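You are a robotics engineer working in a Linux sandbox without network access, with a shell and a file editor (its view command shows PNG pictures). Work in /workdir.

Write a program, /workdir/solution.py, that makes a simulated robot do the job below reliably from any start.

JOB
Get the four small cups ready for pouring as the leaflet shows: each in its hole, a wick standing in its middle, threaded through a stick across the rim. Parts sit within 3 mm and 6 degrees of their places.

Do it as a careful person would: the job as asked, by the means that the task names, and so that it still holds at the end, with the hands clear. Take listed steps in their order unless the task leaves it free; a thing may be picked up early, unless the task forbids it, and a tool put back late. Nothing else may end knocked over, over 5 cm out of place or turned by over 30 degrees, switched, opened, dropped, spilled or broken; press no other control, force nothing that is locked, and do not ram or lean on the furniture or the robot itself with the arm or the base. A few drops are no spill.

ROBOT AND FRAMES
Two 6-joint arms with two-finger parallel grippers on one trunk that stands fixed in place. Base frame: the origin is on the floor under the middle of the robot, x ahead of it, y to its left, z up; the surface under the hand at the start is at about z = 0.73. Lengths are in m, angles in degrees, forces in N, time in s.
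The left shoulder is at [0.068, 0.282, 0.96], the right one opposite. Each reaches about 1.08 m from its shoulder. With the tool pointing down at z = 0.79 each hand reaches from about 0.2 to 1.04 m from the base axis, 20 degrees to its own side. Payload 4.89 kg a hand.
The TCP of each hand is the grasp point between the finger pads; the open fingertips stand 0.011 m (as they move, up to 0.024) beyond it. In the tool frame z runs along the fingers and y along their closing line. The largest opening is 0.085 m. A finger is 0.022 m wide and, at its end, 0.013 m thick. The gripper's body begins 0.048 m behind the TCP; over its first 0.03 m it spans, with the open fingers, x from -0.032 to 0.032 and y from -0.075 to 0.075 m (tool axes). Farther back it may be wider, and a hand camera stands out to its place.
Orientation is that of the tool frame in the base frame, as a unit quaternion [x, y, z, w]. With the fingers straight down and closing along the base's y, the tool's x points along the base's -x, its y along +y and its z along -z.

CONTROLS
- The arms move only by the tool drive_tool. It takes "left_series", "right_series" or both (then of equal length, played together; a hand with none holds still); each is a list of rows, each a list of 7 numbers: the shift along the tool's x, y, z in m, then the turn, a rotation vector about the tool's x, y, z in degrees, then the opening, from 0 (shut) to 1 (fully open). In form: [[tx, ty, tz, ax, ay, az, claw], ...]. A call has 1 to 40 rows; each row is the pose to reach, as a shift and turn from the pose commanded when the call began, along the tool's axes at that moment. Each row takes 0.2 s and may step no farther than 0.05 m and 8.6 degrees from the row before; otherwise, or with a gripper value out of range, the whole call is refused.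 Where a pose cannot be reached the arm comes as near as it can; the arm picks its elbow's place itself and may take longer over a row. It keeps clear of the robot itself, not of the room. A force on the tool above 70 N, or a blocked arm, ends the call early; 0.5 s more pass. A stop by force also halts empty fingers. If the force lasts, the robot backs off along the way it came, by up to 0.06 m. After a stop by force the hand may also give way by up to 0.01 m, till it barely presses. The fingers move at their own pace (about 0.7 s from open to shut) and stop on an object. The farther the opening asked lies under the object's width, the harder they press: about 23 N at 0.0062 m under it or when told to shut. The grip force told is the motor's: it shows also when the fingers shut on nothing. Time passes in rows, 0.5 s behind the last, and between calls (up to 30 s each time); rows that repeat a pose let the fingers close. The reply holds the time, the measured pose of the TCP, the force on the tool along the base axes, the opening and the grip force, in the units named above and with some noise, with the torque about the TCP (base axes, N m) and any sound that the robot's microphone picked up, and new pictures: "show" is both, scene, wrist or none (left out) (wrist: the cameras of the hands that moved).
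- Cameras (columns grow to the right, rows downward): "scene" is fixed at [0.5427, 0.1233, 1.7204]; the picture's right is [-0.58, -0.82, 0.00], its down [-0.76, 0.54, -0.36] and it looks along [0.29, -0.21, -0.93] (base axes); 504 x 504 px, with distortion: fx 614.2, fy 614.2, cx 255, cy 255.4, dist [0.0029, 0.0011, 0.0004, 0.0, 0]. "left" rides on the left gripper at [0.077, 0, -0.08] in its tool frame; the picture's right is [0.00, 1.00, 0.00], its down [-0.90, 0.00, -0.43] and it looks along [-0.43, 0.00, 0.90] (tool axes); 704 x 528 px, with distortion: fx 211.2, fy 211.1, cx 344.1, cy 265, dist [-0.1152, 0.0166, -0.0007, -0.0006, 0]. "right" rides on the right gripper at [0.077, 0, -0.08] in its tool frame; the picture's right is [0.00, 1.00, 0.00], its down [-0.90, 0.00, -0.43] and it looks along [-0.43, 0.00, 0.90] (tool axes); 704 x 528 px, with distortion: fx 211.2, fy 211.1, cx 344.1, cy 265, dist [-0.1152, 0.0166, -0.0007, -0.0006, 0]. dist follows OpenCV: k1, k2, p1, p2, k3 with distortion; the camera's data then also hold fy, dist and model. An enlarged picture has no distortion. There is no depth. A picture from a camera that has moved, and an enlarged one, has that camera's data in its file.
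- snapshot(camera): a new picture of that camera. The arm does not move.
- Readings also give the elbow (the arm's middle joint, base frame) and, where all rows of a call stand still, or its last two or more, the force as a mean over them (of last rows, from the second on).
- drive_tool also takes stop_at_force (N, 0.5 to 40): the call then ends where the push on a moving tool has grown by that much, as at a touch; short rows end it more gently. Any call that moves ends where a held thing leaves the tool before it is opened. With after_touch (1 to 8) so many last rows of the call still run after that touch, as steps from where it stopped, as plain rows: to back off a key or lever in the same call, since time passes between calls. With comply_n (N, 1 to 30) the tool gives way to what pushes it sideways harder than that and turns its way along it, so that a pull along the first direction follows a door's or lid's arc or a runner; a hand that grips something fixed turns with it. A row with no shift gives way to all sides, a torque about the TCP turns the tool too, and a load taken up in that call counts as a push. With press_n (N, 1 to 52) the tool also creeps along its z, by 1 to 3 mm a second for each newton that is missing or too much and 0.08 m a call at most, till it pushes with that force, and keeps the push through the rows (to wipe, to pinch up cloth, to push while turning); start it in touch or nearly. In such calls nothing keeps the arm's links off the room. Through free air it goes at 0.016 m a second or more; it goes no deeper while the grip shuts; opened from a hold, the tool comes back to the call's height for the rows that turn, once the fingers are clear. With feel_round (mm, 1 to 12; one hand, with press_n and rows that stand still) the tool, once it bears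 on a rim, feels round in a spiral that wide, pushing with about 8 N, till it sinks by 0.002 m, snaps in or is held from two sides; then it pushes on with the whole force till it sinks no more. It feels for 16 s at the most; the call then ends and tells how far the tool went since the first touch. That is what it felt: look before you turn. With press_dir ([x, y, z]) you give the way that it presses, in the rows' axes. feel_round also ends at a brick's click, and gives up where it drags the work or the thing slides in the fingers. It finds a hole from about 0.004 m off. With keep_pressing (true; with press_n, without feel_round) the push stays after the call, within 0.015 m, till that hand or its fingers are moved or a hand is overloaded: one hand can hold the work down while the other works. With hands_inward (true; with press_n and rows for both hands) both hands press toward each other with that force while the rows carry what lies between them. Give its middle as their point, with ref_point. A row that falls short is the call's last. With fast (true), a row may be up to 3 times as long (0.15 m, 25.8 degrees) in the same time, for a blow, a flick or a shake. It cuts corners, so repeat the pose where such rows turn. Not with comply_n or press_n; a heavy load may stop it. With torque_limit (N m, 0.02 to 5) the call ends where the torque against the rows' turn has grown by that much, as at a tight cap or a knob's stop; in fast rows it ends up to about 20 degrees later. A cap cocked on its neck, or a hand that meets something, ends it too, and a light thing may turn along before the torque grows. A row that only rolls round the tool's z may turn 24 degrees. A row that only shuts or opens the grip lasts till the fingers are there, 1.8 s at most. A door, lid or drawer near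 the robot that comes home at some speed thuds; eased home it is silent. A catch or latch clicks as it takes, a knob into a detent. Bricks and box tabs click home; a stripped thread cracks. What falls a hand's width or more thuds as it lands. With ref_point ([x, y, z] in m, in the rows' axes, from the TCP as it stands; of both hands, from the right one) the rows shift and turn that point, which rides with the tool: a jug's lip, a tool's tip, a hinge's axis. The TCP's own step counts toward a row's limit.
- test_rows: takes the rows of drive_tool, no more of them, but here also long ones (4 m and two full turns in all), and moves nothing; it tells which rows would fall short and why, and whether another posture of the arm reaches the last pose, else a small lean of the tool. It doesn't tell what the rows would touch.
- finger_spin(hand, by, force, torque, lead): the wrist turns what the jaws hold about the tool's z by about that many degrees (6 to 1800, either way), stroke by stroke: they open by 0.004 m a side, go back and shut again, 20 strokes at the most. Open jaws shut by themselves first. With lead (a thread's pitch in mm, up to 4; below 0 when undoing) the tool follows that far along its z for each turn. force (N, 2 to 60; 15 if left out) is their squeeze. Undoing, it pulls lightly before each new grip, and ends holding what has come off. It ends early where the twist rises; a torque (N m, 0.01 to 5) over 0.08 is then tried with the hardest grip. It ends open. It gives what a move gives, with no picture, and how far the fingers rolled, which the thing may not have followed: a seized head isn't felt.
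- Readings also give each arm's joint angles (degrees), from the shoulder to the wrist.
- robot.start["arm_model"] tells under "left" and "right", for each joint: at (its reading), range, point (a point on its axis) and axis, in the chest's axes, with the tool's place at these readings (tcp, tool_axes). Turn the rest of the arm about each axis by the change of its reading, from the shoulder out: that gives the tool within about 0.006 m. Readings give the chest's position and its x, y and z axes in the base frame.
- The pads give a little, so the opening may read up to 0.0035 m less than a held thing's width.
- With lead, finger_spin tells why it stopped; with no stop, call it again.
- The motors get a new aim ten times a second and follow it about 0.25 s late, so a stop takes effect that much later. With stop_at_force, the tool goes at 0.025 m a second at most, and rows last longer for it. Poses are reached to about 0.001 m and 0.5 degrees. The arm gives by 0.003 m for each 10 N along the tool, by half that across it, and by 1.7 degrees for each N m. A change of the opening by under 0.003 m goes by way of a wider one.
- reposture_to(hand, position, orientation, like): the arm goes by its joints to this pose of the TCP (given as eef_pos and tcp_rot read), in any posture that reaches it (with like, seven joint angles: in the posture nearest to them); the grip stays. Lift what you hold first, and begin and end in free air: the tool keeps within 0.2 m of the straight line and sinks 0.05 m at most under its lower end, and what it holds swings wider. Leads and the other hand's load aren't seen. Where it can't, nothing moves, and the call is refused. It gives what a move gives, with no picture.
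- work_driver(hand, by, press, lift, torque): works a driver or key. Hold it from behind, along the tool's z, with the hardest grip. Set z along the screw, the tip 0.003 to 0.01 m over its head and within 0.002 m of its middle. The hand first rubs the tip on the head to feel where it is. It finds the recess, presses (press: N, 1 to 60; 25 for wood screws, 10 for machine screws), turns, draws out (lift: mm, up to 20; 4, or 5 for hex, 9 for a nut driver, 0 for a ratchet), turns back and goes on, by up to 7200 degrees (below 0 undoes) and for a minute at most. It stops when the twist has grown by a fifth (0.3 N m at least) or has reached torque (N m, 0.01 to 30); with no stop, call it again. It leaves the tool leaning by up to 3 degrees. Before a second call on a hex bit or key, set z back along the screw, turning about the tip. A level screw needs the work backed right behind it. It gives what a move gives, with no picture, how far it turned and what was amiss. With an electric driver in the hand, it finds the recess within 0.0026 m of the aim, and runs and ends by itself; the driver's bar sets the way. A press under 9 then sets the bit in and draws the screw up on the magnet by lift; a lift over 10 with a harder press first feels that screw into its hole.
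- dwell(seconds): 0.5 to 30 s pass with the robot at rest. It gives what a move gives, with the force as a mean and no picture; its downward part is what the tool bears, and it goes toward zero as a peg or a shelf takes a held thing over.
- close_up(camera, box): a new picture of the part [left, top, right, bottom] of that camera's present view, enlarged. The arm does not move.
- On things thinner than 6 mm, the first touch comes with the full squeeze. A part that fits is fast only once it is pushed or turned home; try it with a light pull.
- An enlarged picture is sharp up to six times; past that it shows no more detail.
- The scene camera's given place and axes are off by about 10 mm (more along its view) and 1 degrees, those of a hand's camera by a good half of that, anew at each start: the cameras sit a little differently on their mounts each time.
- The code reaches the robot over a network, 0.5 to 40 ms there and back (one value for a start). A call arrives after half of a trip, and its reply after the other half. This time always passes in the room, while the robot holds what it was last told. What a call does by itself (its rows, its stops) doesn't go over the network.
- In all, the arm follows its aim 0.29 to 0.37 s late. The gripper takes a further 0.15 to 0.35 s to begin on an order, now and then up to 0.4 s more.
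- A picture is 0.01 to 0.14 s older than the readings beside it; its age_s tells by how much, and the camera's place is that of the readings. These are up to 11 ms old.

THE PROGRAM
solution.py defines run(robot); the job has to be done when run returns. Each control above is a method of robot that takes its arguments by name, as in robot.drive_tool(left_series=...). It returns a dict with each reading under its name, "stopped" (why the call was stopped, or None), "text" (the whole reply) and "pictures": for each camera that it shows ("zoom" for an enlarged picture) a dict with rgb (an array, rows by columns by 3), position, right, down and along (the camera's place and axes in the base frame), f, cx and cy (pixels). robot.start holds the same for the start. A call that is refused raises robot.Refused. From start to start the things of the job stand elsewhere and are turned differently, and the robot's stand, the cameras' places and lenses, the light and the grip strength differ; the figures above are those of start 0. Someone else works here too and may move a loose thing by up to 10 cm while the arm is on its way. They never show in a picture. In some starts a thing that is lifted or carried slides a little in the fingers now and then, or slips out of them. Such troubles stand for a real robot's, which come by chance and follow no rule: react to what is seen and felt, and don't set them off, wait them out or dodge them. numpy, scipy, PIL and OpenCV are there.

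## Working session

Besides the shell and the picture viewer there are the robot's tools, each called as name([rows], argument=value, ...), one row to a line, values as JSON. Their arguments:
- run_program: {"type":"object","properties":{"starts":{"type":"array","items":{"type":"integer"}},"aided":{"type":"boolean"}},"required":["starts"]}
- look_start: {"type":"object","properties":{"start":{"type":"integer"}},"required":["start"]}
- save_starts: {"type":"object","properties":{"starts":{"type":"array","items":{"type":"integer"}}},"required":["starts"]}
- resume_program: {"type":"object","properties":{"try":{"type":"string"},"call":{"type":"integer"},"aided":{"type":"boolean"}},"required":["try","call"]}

Start 0 reads:
clock: 0.0
left_eef_pos: [0.6531, 0.3218, 1.0128]
left_tcp_rot: [0.0, 1.0, 0.0, 0.0]
left_wrist_force: [-0.7, -0.5, 0.4]
left_moment: [0.0, 0.02, 0.04]
left_width: 0.0851
left_gripper_force: 0.0
left_joint angles: [-3.5, 15.2, 0.0, 92.0, 107.2, 90.0, -3.5]
left_elbow: [0.1707, 0.4207, 1.3674]
right_eef_pos: [0.666, -0.324, 1.0524]
right_tcp_rot: [0.0, 1.0, 0.0, 0.0]
right_wrist_force: [-0.2, -1.1, -0.2]
right_moment: [0.0, -0.02, 0.0]
right_width: 0.0853
right_gripper_force: 0.0
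right_joint angles: [-3.6, 15.6, 0.0, 85.5, 101.0, 90.0, -3.6]
right_elbow: [0.1743, -0.4219, 1.3697]
chest position: [0.0001, 0.0, 0.96]
chest axes: [[1.0, 0.0, 0.0], [0.0, 1.0, 0.0], [0.0, 0.0, 1.0]]
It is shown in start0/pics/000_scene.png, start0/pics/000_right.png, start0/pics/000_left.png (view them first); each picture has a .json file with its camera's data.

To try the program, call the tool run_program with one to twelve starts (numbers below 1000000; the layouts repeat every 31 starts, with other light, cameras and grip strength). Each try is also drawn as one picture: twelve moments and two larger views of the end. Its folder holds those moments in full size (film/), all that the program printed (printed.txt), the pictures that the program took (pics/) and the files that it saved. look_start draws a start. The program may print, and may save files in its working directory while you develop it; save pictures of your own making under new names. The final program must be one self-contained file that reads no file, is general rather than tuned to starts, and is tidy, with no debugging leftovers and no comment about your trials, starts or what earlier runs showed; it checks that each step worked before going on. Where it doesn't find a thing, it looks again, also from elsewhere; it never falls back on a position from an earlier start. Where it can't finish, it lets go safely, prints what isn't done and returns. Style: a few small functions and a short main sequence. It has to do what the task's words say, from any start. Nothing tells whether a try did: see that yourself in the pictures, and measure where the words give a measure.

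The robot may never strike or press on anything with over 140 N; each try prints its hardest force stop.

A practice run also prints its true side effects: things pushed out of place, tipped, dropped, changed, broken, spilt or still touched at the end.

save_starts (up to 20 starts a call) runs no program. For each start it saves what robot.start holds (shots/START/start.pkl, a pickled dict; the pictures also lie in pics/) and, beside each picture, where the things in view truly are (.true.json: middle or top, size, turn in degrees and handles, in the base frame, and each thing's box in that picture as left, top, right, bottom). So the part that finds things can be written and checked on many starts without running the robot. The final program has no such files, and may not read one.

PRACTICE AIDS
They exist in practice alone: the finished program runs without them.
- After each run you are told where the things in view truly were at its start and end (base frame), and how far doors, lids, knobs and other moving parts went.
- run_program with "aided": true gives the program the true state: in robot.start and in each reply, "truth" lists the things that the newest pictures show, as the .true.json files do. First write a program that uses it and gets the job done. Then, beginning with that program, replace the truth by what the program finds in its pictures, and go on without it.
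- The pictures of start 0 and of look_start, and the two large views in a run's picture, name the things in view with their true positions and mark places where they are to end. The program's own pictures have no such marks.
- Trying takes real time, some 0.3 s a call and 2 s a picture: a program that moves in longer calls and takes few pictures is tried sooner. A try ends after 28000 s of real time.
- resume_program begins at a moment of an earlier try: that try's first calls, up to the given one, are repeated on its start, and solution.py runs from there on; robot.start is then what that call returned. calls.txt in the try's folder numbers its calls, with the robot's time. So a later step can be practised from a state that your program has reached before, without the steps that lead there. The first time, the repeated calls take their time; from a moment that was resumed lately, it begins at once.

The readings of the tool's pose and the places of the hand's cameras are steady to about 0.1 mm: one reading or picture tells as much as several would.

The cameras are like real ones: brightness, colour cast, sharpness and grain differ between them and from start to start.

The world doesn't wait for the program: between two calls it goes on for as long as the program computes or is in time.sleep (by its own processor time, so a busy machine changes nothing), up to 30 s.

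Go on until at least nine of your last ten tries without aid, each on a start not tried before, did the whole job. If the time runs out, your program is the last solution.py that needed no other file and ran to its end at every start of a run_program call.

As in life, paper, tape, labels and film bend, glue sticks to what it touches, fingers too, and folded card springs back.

```bash
cd /workdir; ls -laR . | head -50; cat start0/pics/*.json; nproc; free -g
```

```text
.:
total 16
drwxr-xr-x  4 agent agent 4096 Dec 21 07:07 .
drwxr-xr-x 22 root  root  4096 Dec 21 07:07 ..
drwxr-xr-x  2 agent agent 4096 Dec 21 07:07 pics
drwxr-xr-x  3 agent agent 4096 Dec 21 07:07 start0

./pics:
total 8
drwxr-xr-x 2 agent agent 4096 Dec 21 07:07 .
drwxr-xr-x 4 agent agent 4096 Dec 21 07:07 ..

./start0:
total 12
drwxr-xr-x 3 agent agent 4096 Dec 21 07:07 .
drwxr-xr-x 4 agent agent 4096 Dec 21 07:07 ..
drwxr-xr-x 2 agent agent 4096 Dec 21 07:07 pics

./start0/pics:
total 1312
drwxr-xr-x 2 agent agent   4096 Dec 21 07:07 .
drwxr-xr-x 3 agent agent   4096 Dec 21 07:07 ..
-rw-r--r-- 1 agent agent    273 Jan  1  1970 000_left.json
-rw-r--r-- 1 agent agent 451313 Jan  1  1970 000_left.png
-rw-r--r-- 1 agent agent    275 Jan  1  1970 000_right.json
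-rw-r--r-- 1 agent agent 471164 Jan  1  1970 000_right.png
-rw-r--r-- 1 agent agent    272 Jan  1  1970 000_scene.json
-rw-r--r-- 1 agent agent 391992 Jan  1  1970 000_scene.png
{"position": [0.5766, 0.3212, 1.0932], "right": [0.0, 1.0, -0.0013], "down": [0.9022, 0.0005, 0.4311], "along": [0.4311, -0.0012, -0.9022], "f": 211.2, "cx": 344.1, "cy": 265.0, "fy": 211.1, "dist": [-0.1152, 0.0166, -0.0007, -0.0006, 0], "model": "radial", "age_s": 0.048}{"position": [0.5886, -0.3241, 1.1321], "right": [0.0003, 1.0, -0.001], "down": [0.9025, 0.0002, 0.4308], "along": [0.4308, -0.001, -0.9025], "f": 211.2, "cx": 344.1, "cy": 265.0, "fy": 211.1, "dist": [-0.1152, 0.0166, -0.0007, -0.0006, 0], "model": "radial", "age_s": 0.031}{"position": [0.5427, 0.1233, 1.7204], "right": [-0.577, -0.8167, 0.0], "down": [-0.7618, 0.5382, -0.3607], "along": [0.2946, -0.2081, -0.9327], "f": 614.2, "cx": 255.0, "cy": 255.4, "fy": 614.2, "dist": [0.0029, 0.0011, 0.0004, 0.0, 0], "model": "radial", "age_s": 0.024}2
               total        used        free      shared  buff/cache   available
Mem:               3           0           3           0           0           3
Swap:              0           0           0
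```

View /workdir/start0/pics/000_scene.png

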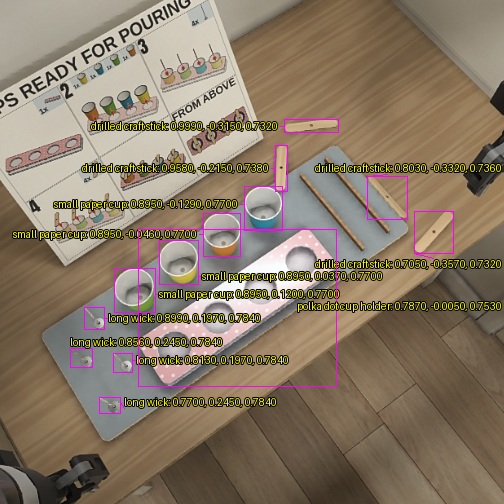

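View /workdir/start0/pics/000_right.png

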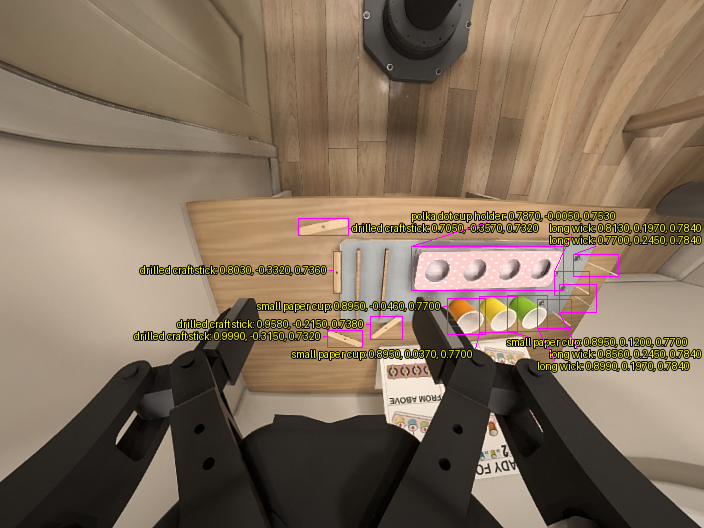

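View /workdir/start0/pics/000_left.png

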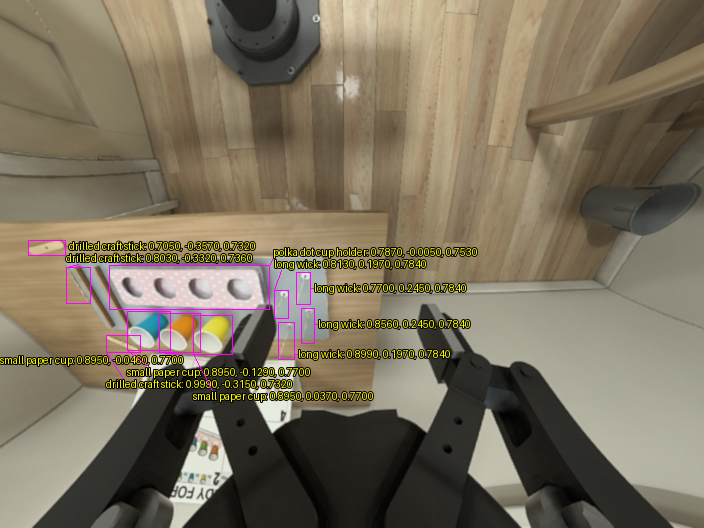

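save_starts(starts=[0,1,2,3,4,5,6,7,8,9,10,11,12,13,14,15,16,17,18,19])

```text
shots/0: start.pkl, pics/000_scene.true.json, pics/000_right.true.json, pics/000_left.true.json
shots/1: start.pkl, pics/000_scene.true.json, pics/000_right.true.json, pics/000_left.true.json
shots/2: start.pkl, pics/000_scene.true.json, pics/000_right.true.json, pics/000_left.true.json
shots/3: start.pkl, pics/000_scene.true.json, pics/000_right.true.json, pics/000_left.true.json
shots/4: start.pkl, pics/000_scene.true.json, pics/000_right.true.json, pics/000_left.true.json
shots/5: start.pkl, pics/000_scene.true.json, pics/000_right.true.json, pics/000_left.true.json
shots/6: start.pkl, pics/000_scene.true.json, pics/000_right.true.json, pics/000_left.true.json
shots/7: start.pkl, pics/000_scene.true.json, pics/000_right.true.json, pics/000_left.true.json
shots/8: start.pkl, pics/000_scene.true.json, pics/000_right.true.json, pics/000_left.true.json
shots/9: start.pkl, pics/000_scene.true.json, pics/000_right.true.json, pics/000_left.true.json
shots/10: start.pkl, pics/000_scene.true.json, pics/000_right.true.json, pics/000_left.true.json
shots/11: start.pkl, pics/000_scene.true.json, pics/000_right.true.json, pics/000_left.true.json
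shots/12: start.pkl, pics/000_scene.true.json, pics/000_right.true.json, pics/000_left.true.json
shots/13: start.pkl, pics/000_scene.true.json, pics/000_right.true.json, pics/000_left.true.json
shots/14: start.pkl, pics/000_scene.true.json, pics/000_right.true.json, pics/000_left.true.json
shots/15: start.pkl, pics/000_scene.true.json, pics/000_right.true.json, pics/000_left.true.json
shots/16: start.pkl, pics/000_scene.true.json, pics/000_right.true.json, pics/000_left.true.json
shots/17: start.pkl, pics/000_scene.true.json, pics/000_right.true.json, pics/000_left.true.json
shots/18: start.pkl, pics/000_scene.true.json, pics/000_right.true.json, pics/000_left.true.json
shots/19: start.pkl, pics/000_scene.true.json, pics/000_right.true.json, pics/000_left.true.json
```

look_start(start=1)

```text
clock: 0.0
left_eef_pos: [0.5367, 0.1622, 1.0067]
left_tcp_rot: [0.0, 1.0, 0.0, 0.0]
left_wrist_force: [-0.3, 0.3, 0.4]
left_moment: [0.0, -0.01, -0.01]
left_width: 0.0852
left_gripper_force: 0.1
left_joint angles: [14.1, 7.6, 0.0, 102.2, 109.8, 90.0, 14.1]
left_elbow: [0.1121, 0.399, 1.3812]
right_eef_pos: [0.5225, -0.3171, 1.0469]
right_tcp_rot: [0.0, 1.0, 0.0, 0.0]
right_wrist_force: [-0.8, 0.0, 1.2]
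right_moment: [0.02, 0.01, -0.02]
right_width: 0.085
right_gripper_force: 0.0
right_joint angles: [-3.9, -3.5, 0.0, 107.5, 104.1, 90.0, -3.9]
right_elbow: [0.0336, -0.4107, 1.3839]
chest position: [0.0, 0.0001, 0.9601]
chest axes: [[1.0, 0.0, 0.0], [0.0, 1.0, 0.0], [0.0, 0.0, 1.0]]
pictures: runs/002_start1/pics/000_scene.png, runs/002_start1/pics/000_right.png, runs/002_start1/pics/000_left.png
```

```bash
cd /workdir; ls shots/0 shots/0/pics; cat shots/0/pics/000_scene.true.json; python3 -c "
import pickle
d=pickle.load(open('shots/0/start.pkl','rb'))
for k,v in d.items():
    if k!='pictures': print(k,repr(v))
for k,v in d['pictures'].items():
    print(k,{a:(b if a!='rgb' else b.shape) for a,b in v.items()})
"; python3 -V; pip list 2>/dev/null
```

```text
shots/0:
pics
start.pkl

shots/0/pics:
000_left.json
000_left.png
000_left.true.json
000_right.json
000_right.png
000_right.true.json
000_scene.json
000_scene.png
000_scene.true.json
{"time_s": 0.0, "things": [{"name": "small paper cup", "centre": [0.895, -0.046, 0.77], "size": [0.059, 0.058, 0.062], "yaw": 0.0, "tilt": 0, "foot_top_z": [0.739, 0.801], "box": [203, 213, 240, 256]}, {"name": "long wick", "centre": [0.77, 0.245, 0.784], "size": [0.018, 0.018, 0.09], "yaw": 0.0, "tilt": 0, "foot_top_z": [0.739, 0.829], "box": [99, 397, 120, 413]}, {"name": "drilled craft stick", "centre": [0.705, -0.357, 0.732], "size": [0.1, 0.018, 0.003], "yaw": 101.0, "tilt": 0, "foot_top_z": [0.73, 0.733], "box": [414, 211, 453, 253]}, {"name": "small paper cup", "centre": [0.895, 0.12, 0.77], "size": [0.059, 0.058, 0.062], "yaw": 40.0, "tilt": 0, "foot_top_z": [0.739, 0.801], "box": [114, 268, 155, 312]}, {"name": "long wick", "centre": [0.813, 0.197, 0.784], "size": [0.018, 0.018, 0.09], "yaw": 0.0, "tilt": 0, "foot_top_z": [0.739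, 0.829], "box": [113, 353, 132, 372]}, {"name": "drilled craft stick", "centre": [0.803, -0.332, 0.736], "size": [0.1, 0.018, 0.003], "yaw": 0.0, "tilt": 33, "foot_top_z": [0.73, 0.742], "box": [367, 176, 407, 219]}, {"name": "small paper cup", "centre": [0.895, -0.129, 0.77], "size": [0.059, 0.058, 0.062], "yaw": 80.0, "tilt": 0, "foot_top_z": [0.739, 0.801], "box": [244, 186, 282, 230]}, {"name": "long wick", "centre": [0.856, 0.245, 0.784], "size": [0.018, 0.018, 0.09], "yaw": 0.0, "tilt": 0, "foot_top_z": [0.739, 0.829], "box": [70, 348, 92, 367]}, {"name": "drilled craft stick", "centre": [0.999, -0.315, 0.732], "size": [0.1, 0.018, 0.003], "yaw": -118.0, "tilt": 0, "foot_top_z": [0.73, 0.733], "box": [284, 119, 338, 132]}, {"name": "small paper cup", "centre": [0.895, 0.037, 0.77], "size": [0.059, 0.058, 0.062], "yaw": 120.0, "tilt": 0, "foot_top_z": [0.739, 0.801], "box": [159, 240, 198, 284]}, {"name": "long wick", "centre": [0.899, 0.197, 0.784], "size": [0.018, 0.018, 0.09], "yaw": 0.0, "tilt": 0, "foot_top_z": [0.739, 0.829], "box": [84, 307, 104, 329]}, {"name": "drilled craft stick", "centre": [0.958, -0.215, 0.738], "size": [0.1, 0.018, 0.003], "yaw": -39.0, "tilt": 9, "foot_top_z": [0.729, 0.746], "box": [275, 145, 287, 191]}, {"name": "polka dot cup holder", "centre": [0.787, -0.005, 0.753], "size": [0.336, 0.086, 0.028], "yaw": -90.0, "tilt": 0, "foot_top_z": [0.739, 0.767], "box": [138, 229, 336, 386]}]}stopped None
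text 'clock: 0.0\nleft_eef_pos: [0.6531, 0.3218, 1.0128]\nleft_tcp_rot: [0.0, 1.0, 0.0, 0.0]\nleft_wrist_force: [-0.7, -0.5, 0.4]\nleft_moment: [0.0, 0.02, 0.04]\nleft_width: 0.0851\nleft_gripper_force: 0.0\nleft_joint angles: [-3.5, 15.2, 0.0, 92.0, 107.2, 90.0, -3.5]\nleft_elbow: [0.1707, 0.4207, 1.3674]\nright_eef_pos: [0.666, -0.324, 1.0524]\nright_tcp_rot: [0.0, 1.0, 0.0, 0.0]\nright_wrist_force: [-0.2, -1.1, -0.2]\nright_moment: [0.0, -0.02, 0.0]\nright_width: 0.0853\nright_gripper_force: 0.0\nright_joint angles: [-3.6, 15.6, 0.0, 85.5, 101.0, 90.0, -3.6]\nright_elbow: [0.1743, -0.4219, 1.3697]\nchest position: [0.0001, 0.0, 0.96]\nchest axes: [[1.0, 0.0, 0.0], [0.0, 1.0, 0.0], [0.0, 0.0, 1.0]]'
clock 0.0
left_eef_pos [0.6531, 0.3218, 1.0128]
left_tcp_rot [0.0, 1.0, 0.0, 0.0]
left_wrist_force [-0.7, -0.5, 0.4]
left_moment [0.0, 0.02, 0.04]
left_width 0.0851
left_gripper_force 0.0
left_joint angles [-3.5, 15.2, 0.0, 92.0, 107.2, 90.0, -3.5]
left_elbow [0.1707, 0.4207, 1.3674]
right_eef_pos [0.666, -0.324, 1.0524]
right_tcp_rot [0.0, 1.0, 0.0, 0.0]
right_wrist_force [-0.2, -1.1, -0.2]
right_moment [0.0, -0.02, 0.0]
right_width 0.0853
right_gripper_force 0.0
right_joint angles [-3.6, 15.6, 0.0, 85.5, 101.0, 90.0, -3.6]
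right_elbow [0.1743, -0.4219, 1.3697]
chest position [0.0001, 0.0, 0.96]
chest axes [[1.0, 0.0, 0.0], [0.0, 1.0, 0.0], [0.0, 0.0, 1.0]]
arm_model {'left': {'at': [-3.48, 15.17, 0.0, 91.96, 107.15, 89.98, -3.47], 'range': [[-170.0, 170.0], [-95.0, 112.0], [0.0, 0.0], [2.0, 164.0], [-66.0, 273.0], [-170.0, 170.0], [-175.0, 175.0]], 'point': [[0.06, 0.42, 0.0], [0.0684, 0.2823, 0.0], [0.0684, 0.2823, 0.0], [0.1715, 0.4198, 0.4102], [0.5454, 0.4425, 0.2947], [0.5531, 0.3158, 0.2947], [0.6529, 0.3218, 0.1947]], 'axis': [[0.0, 0.0, -1.0], [-0.0608, 0.9982, 0.0], [0.0, 0.0, 0.0], [-0.0608, 0.9982, 0.0], [0.0608, -0.9982, 0.0], [0.9982, 0.0608, 0.0003], [-0.0003, 0.0003, 1.0]], 'slides': [False, False, False, False, False, False, False], 'tcp': [0.653, 0.3218, 0.0527], 'tool_axes': [[-1.0, -0.0002, -0.0003], [-0.0002, 1.0, -0.0003], [0.0003, -0.0003, -1.0]]}, 'right': {'at': [-3.6, 15.56, 0.0, 85.48, 101.04, 90.01, -3.6], 'range': [[-170.0, 170.0], [-95.0, 112.0], [0.0, 0.0], [2.0, 164.0], [-66.0, 273.0], [-170.0, 170.0], [-175.0, 175.0]], 'point': [[0.06, -0.42, 0.0], [0.0687, -0.2823, 0.0], [0.0687, -0.2823, 0.0], [0.1742, -0.4202, 0.4094], [0.5582, -0.4443, 0.3344], [0.5662, -0.3176, 0.3344], [0.666, -0.3239, 0.2344]], 'axis': [[0.0, 0.0, 1.0], [0.0628, 0.998, 0.0], [0.0, 0.0, 0.0], [0.0628, 0.998, 0.0], [-0.0628, -0.998, 0.0], [-0.998, 0.0628, 0.0], [0.0, -0.0002, -1.0]], 'slides': [False, False, False, False, False, False, False], 'tcp': [0.666, -0.3239, 0.0923], 'tool_axes': [[-1.0, 0.0, 0.0], [0.0, 1.0, -0.0002], [0.0, -0.0002, -1.0]]}}
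scene {'position': array([0.5427, 0.1233, 1.7204]), 'right': array([-0.577 , -0.8167,  0.    ]), 'down': array([-0.7618,  0.5382, -0.3607]), 'along': array([ 0.2946, -0.2081, -0.9327]), 'f': 614.2, 'cx': 255.0, 'cy': 255.4, 'fy': 614.2, 'dist': array([0.0029, 0.0011, 0.0004, 0.    , 0.    ]), 'model': 'radial', 'age_s': 0.024, 'rgb': (504, 504, 3)}
right {'position': array([ 0.5886, -0.3241,  1.1321]), 'right': array([ 3.e-04,  1.e+00, -1.e-03]), 'down': array([9.025e-01, 2.000e-04, 4.308e-01]), 'along': array([ 0.4308, -0.001 , -0.9025]), 'f': 211.2, 'cx': 344.1, 'cy': 265.0, 'fy': 211.1, 'dist': array([-0.1152,  0.0166, -0.0007, -0.0006,  0.    ]), 'model': 'radial', 'age_s': 0.031, 'rgb': (528, 704, 3)}
left {'position': array([0.5766, 0.3212, 1.0932]), 'right': array([ 0.    ,  1.    , -0.0013]), 'down': array([9.022e-01, 5.000e-04, 4.311e-01]), 'along': array([ 0.4311, -0.0012, -0.9022]), 'f': 211.2, 'cx': 344.1, 'cy': 265.0, 'fy': 211.1, 'dist': array([-0.1152,  0.0166, -0.0007, -0.0006,  0.    ]), 'model': 'radial', 'age_s': 0.048, 'rgb': (528, 704, 3)}
Python 3.13.15
```

```bash
cd /workdir; mkdir -p v; python3 -c "
import pickle,cv2,numpy as np
ims=[pickle.load(open(f'shots/{i}/start.pkl','rb'))['pictures']['scene']['rgb'] for i in range(20)]
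for k in range(0,20,6):
    s=ims[k:k+6]
    while len(s)<6: s.append(s[0]*0)
    cv2.imwrite(f'v/sc{k}.png',np.vstack([np.hstack(s[:3]),np.hstack(s[3:])])[:,:,::-1])
"
```

```text
(no output)
```

View /workdir/v/sc0.png

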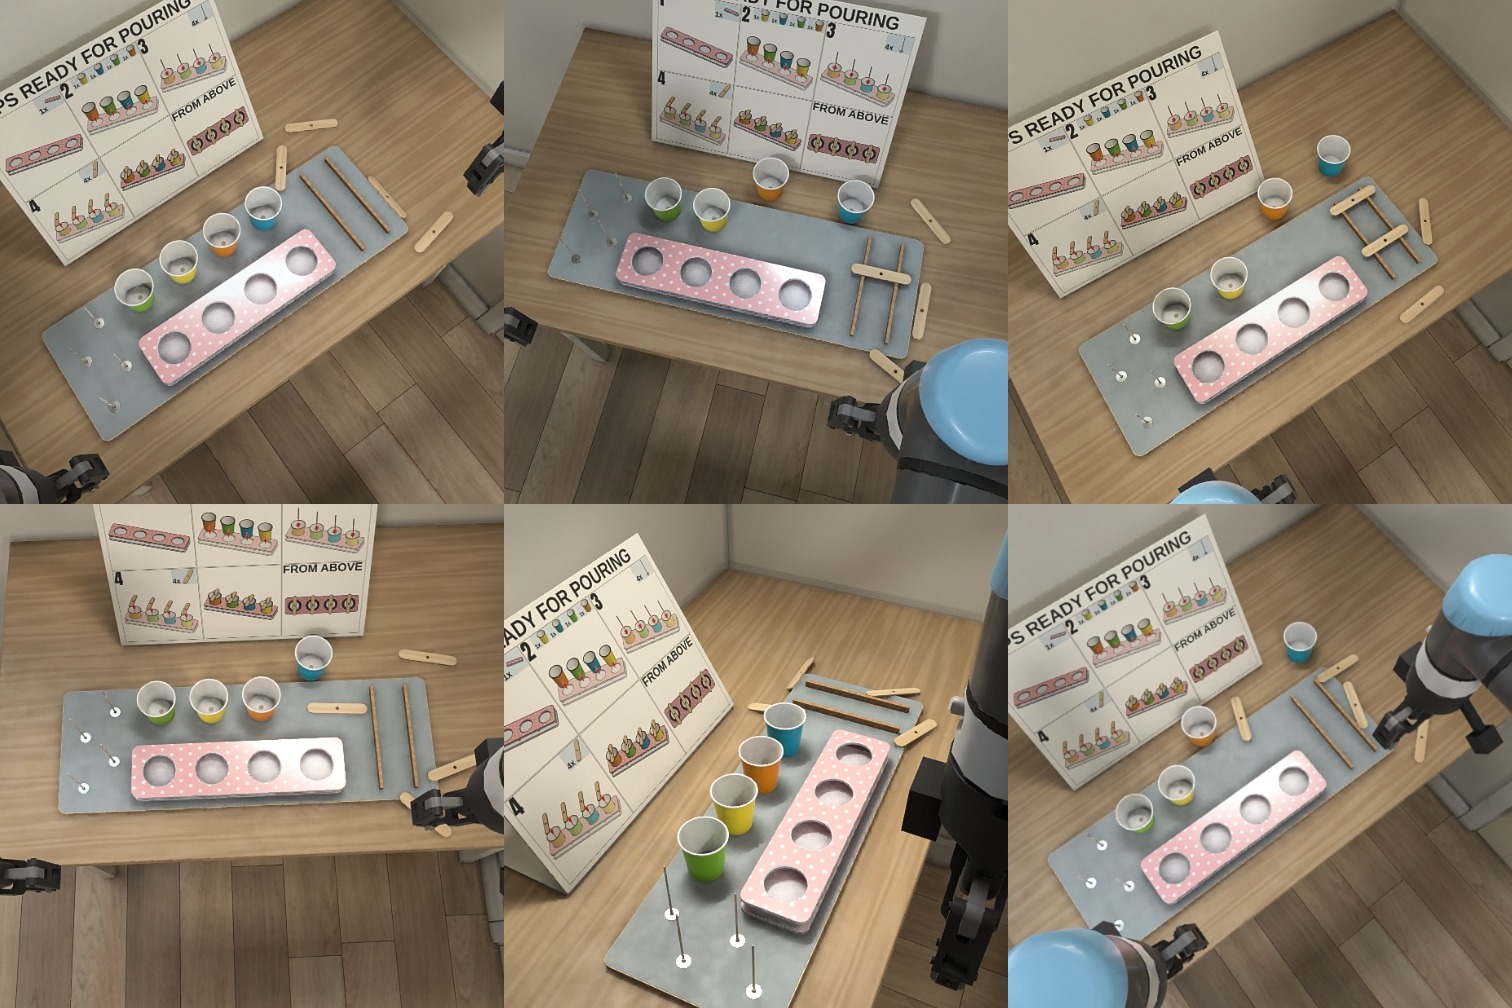

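View /workdir/v/sc6.png

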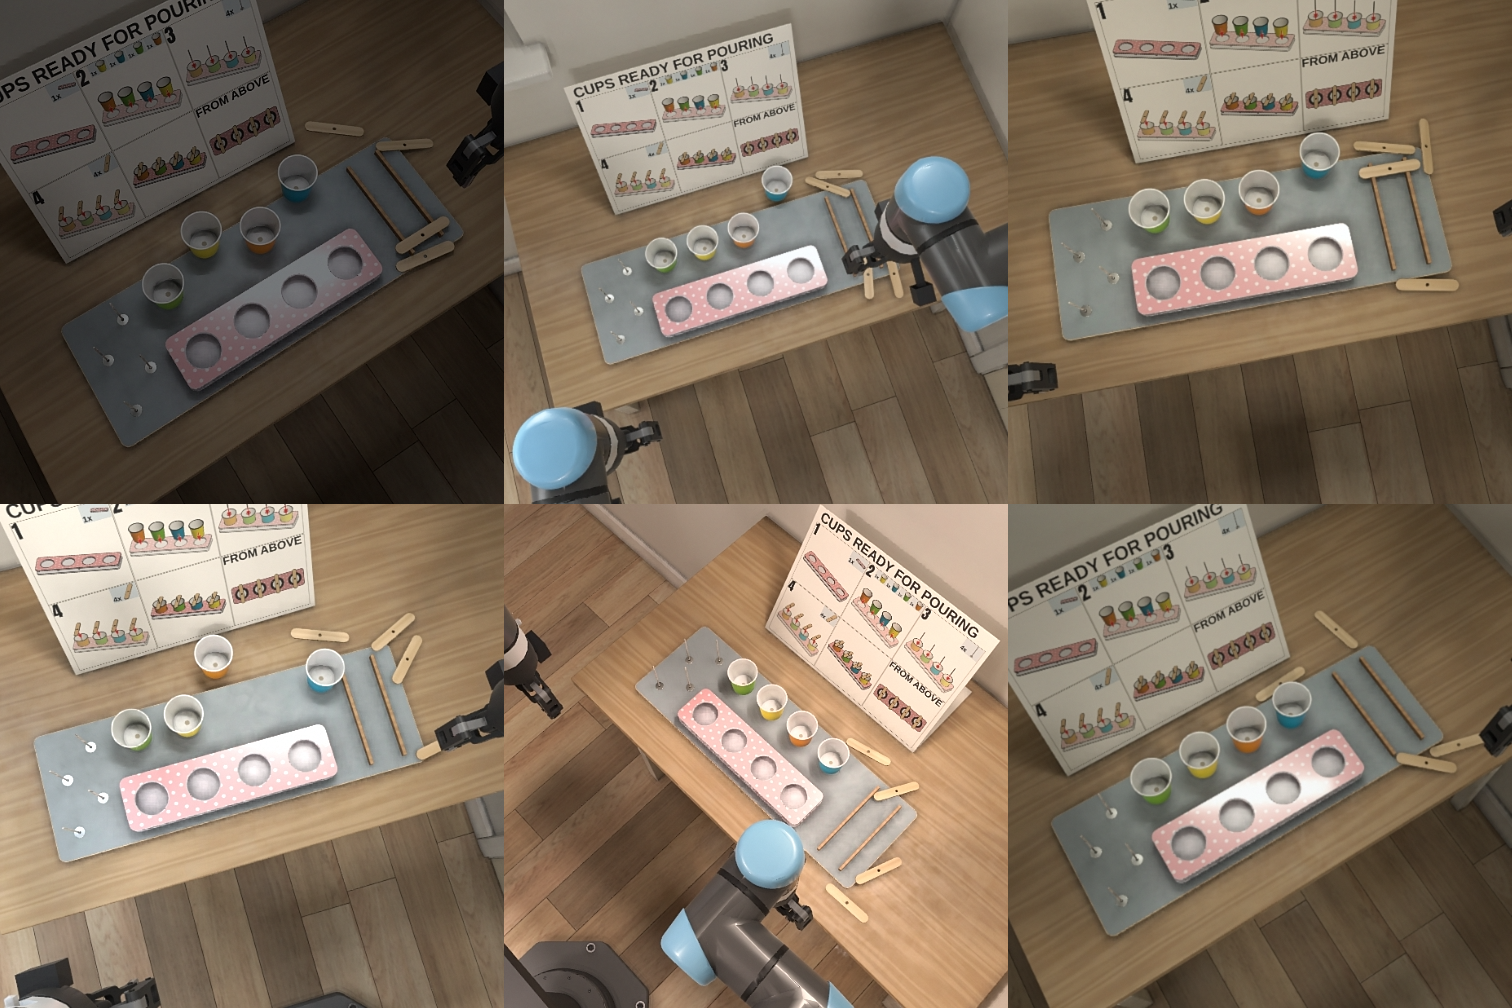

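View /workdir/v/sc12.png

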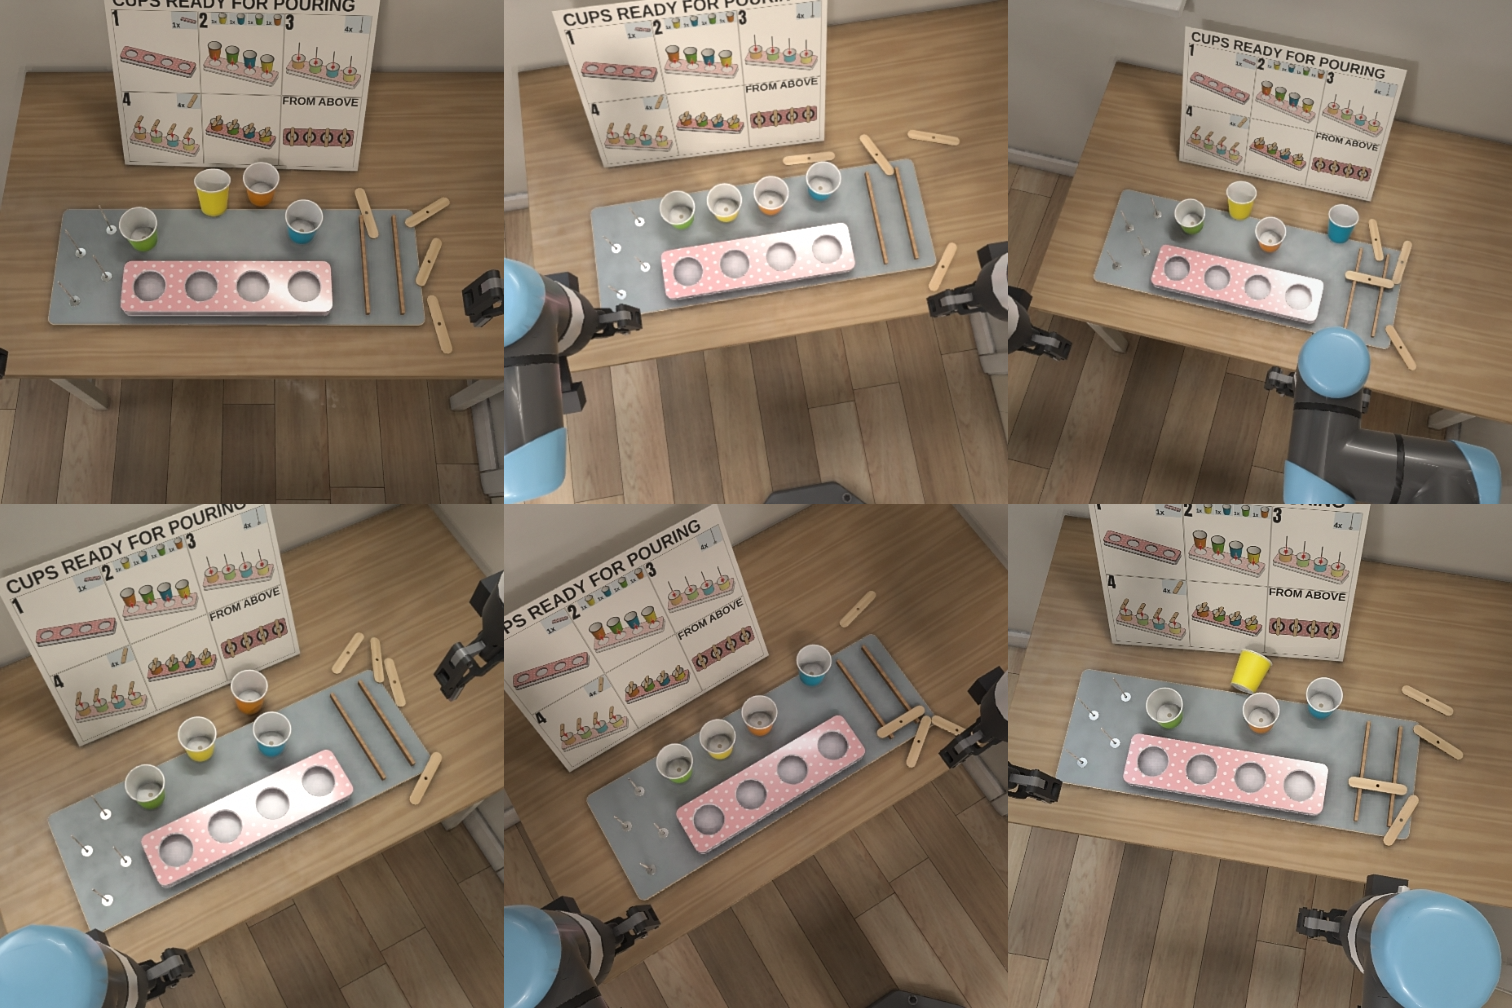

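save_starts(starts=[20,21,22,23,24,25,26,27,28,29,30,31,32,33,34,35,36,37,38,39])

```text
shots/20: start.pkl, pics/000_scene.true.json, pics/000_right.true.json, pics/000_left.true.json
shots/21: start.pkl, pics/000_scene.true.json, pics/000_right.true.json, pics/000_left.true.json
shots/22: start.pkl, pics/000_scene.true.json, pics/000_right.true.json, pics/000_left.true.json
shots/23: start.pkl, pics/000_scene.true.json, pics/000_right.true.json, pics/000_left.true.json
shots/24: start.pkl, pics/000_scene.true.json, pics/000_right.true.json, pics/000_left.true.json
shots/25: start.pkl, pics/000_scene.true.json, pics/000_right.true.json, pics/000_left.true.json
shots/26: start.pkl, pics/000_scene.true.json, pics/000_right.true.json, pics/000_left.true.json
shots/27: start.pkl, pics/000_scene.true.json, pics/000_right.true.json, pics/000_left.true.json
shots/28: start.pkl, pics/000_scene.true.json, pics/000_right.true.json, pics/000_left.true.json
shots/29: start.pkl, pics/000_scene.true.json, pics/000_right.true.json, pics/000_left.true.json
shots/30: start.pkl, pics/000_scene.true.json, pics/000_right.true.json, pics/000_left.true.json
shots/31: start.pkl, pics/000_scene.true.json, pics/000_right.true.json, pics/000_left.true.json
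shots/32: start.pkl, pics/000_scene.true.json, pics/000_right.true.json, pics/000_left.true.json
shots/33: start.pkl, pics/000_scene.true.json, pics/000_right.true.json, pics/000_left.true.json
shots/34: start.pkl, pics/000_scene.true.json, pics/000_right.true.json, pics/000_left.true.json
shots/35: start.pkl, pics/000_scene.true.json, pics/000_right.true.json, pics/000_left.true.json
shots/36: start.pkl, pics/000_scene.true.json, pics/000_right.true.json, pics/000_left.true.json
shots/37: start.pkl, pics/000_scene.true.json, pics/000_right.true.json, pics/000_left.true.json
shots/38: start.pkl, pics/000_scene.true.json, pics/000_right.true.json, pics/000_left.true.json
shots/39: start.pkl, pics/000_scene.true.json, pics/000_right.true.json, pics/000_left.true.json
```

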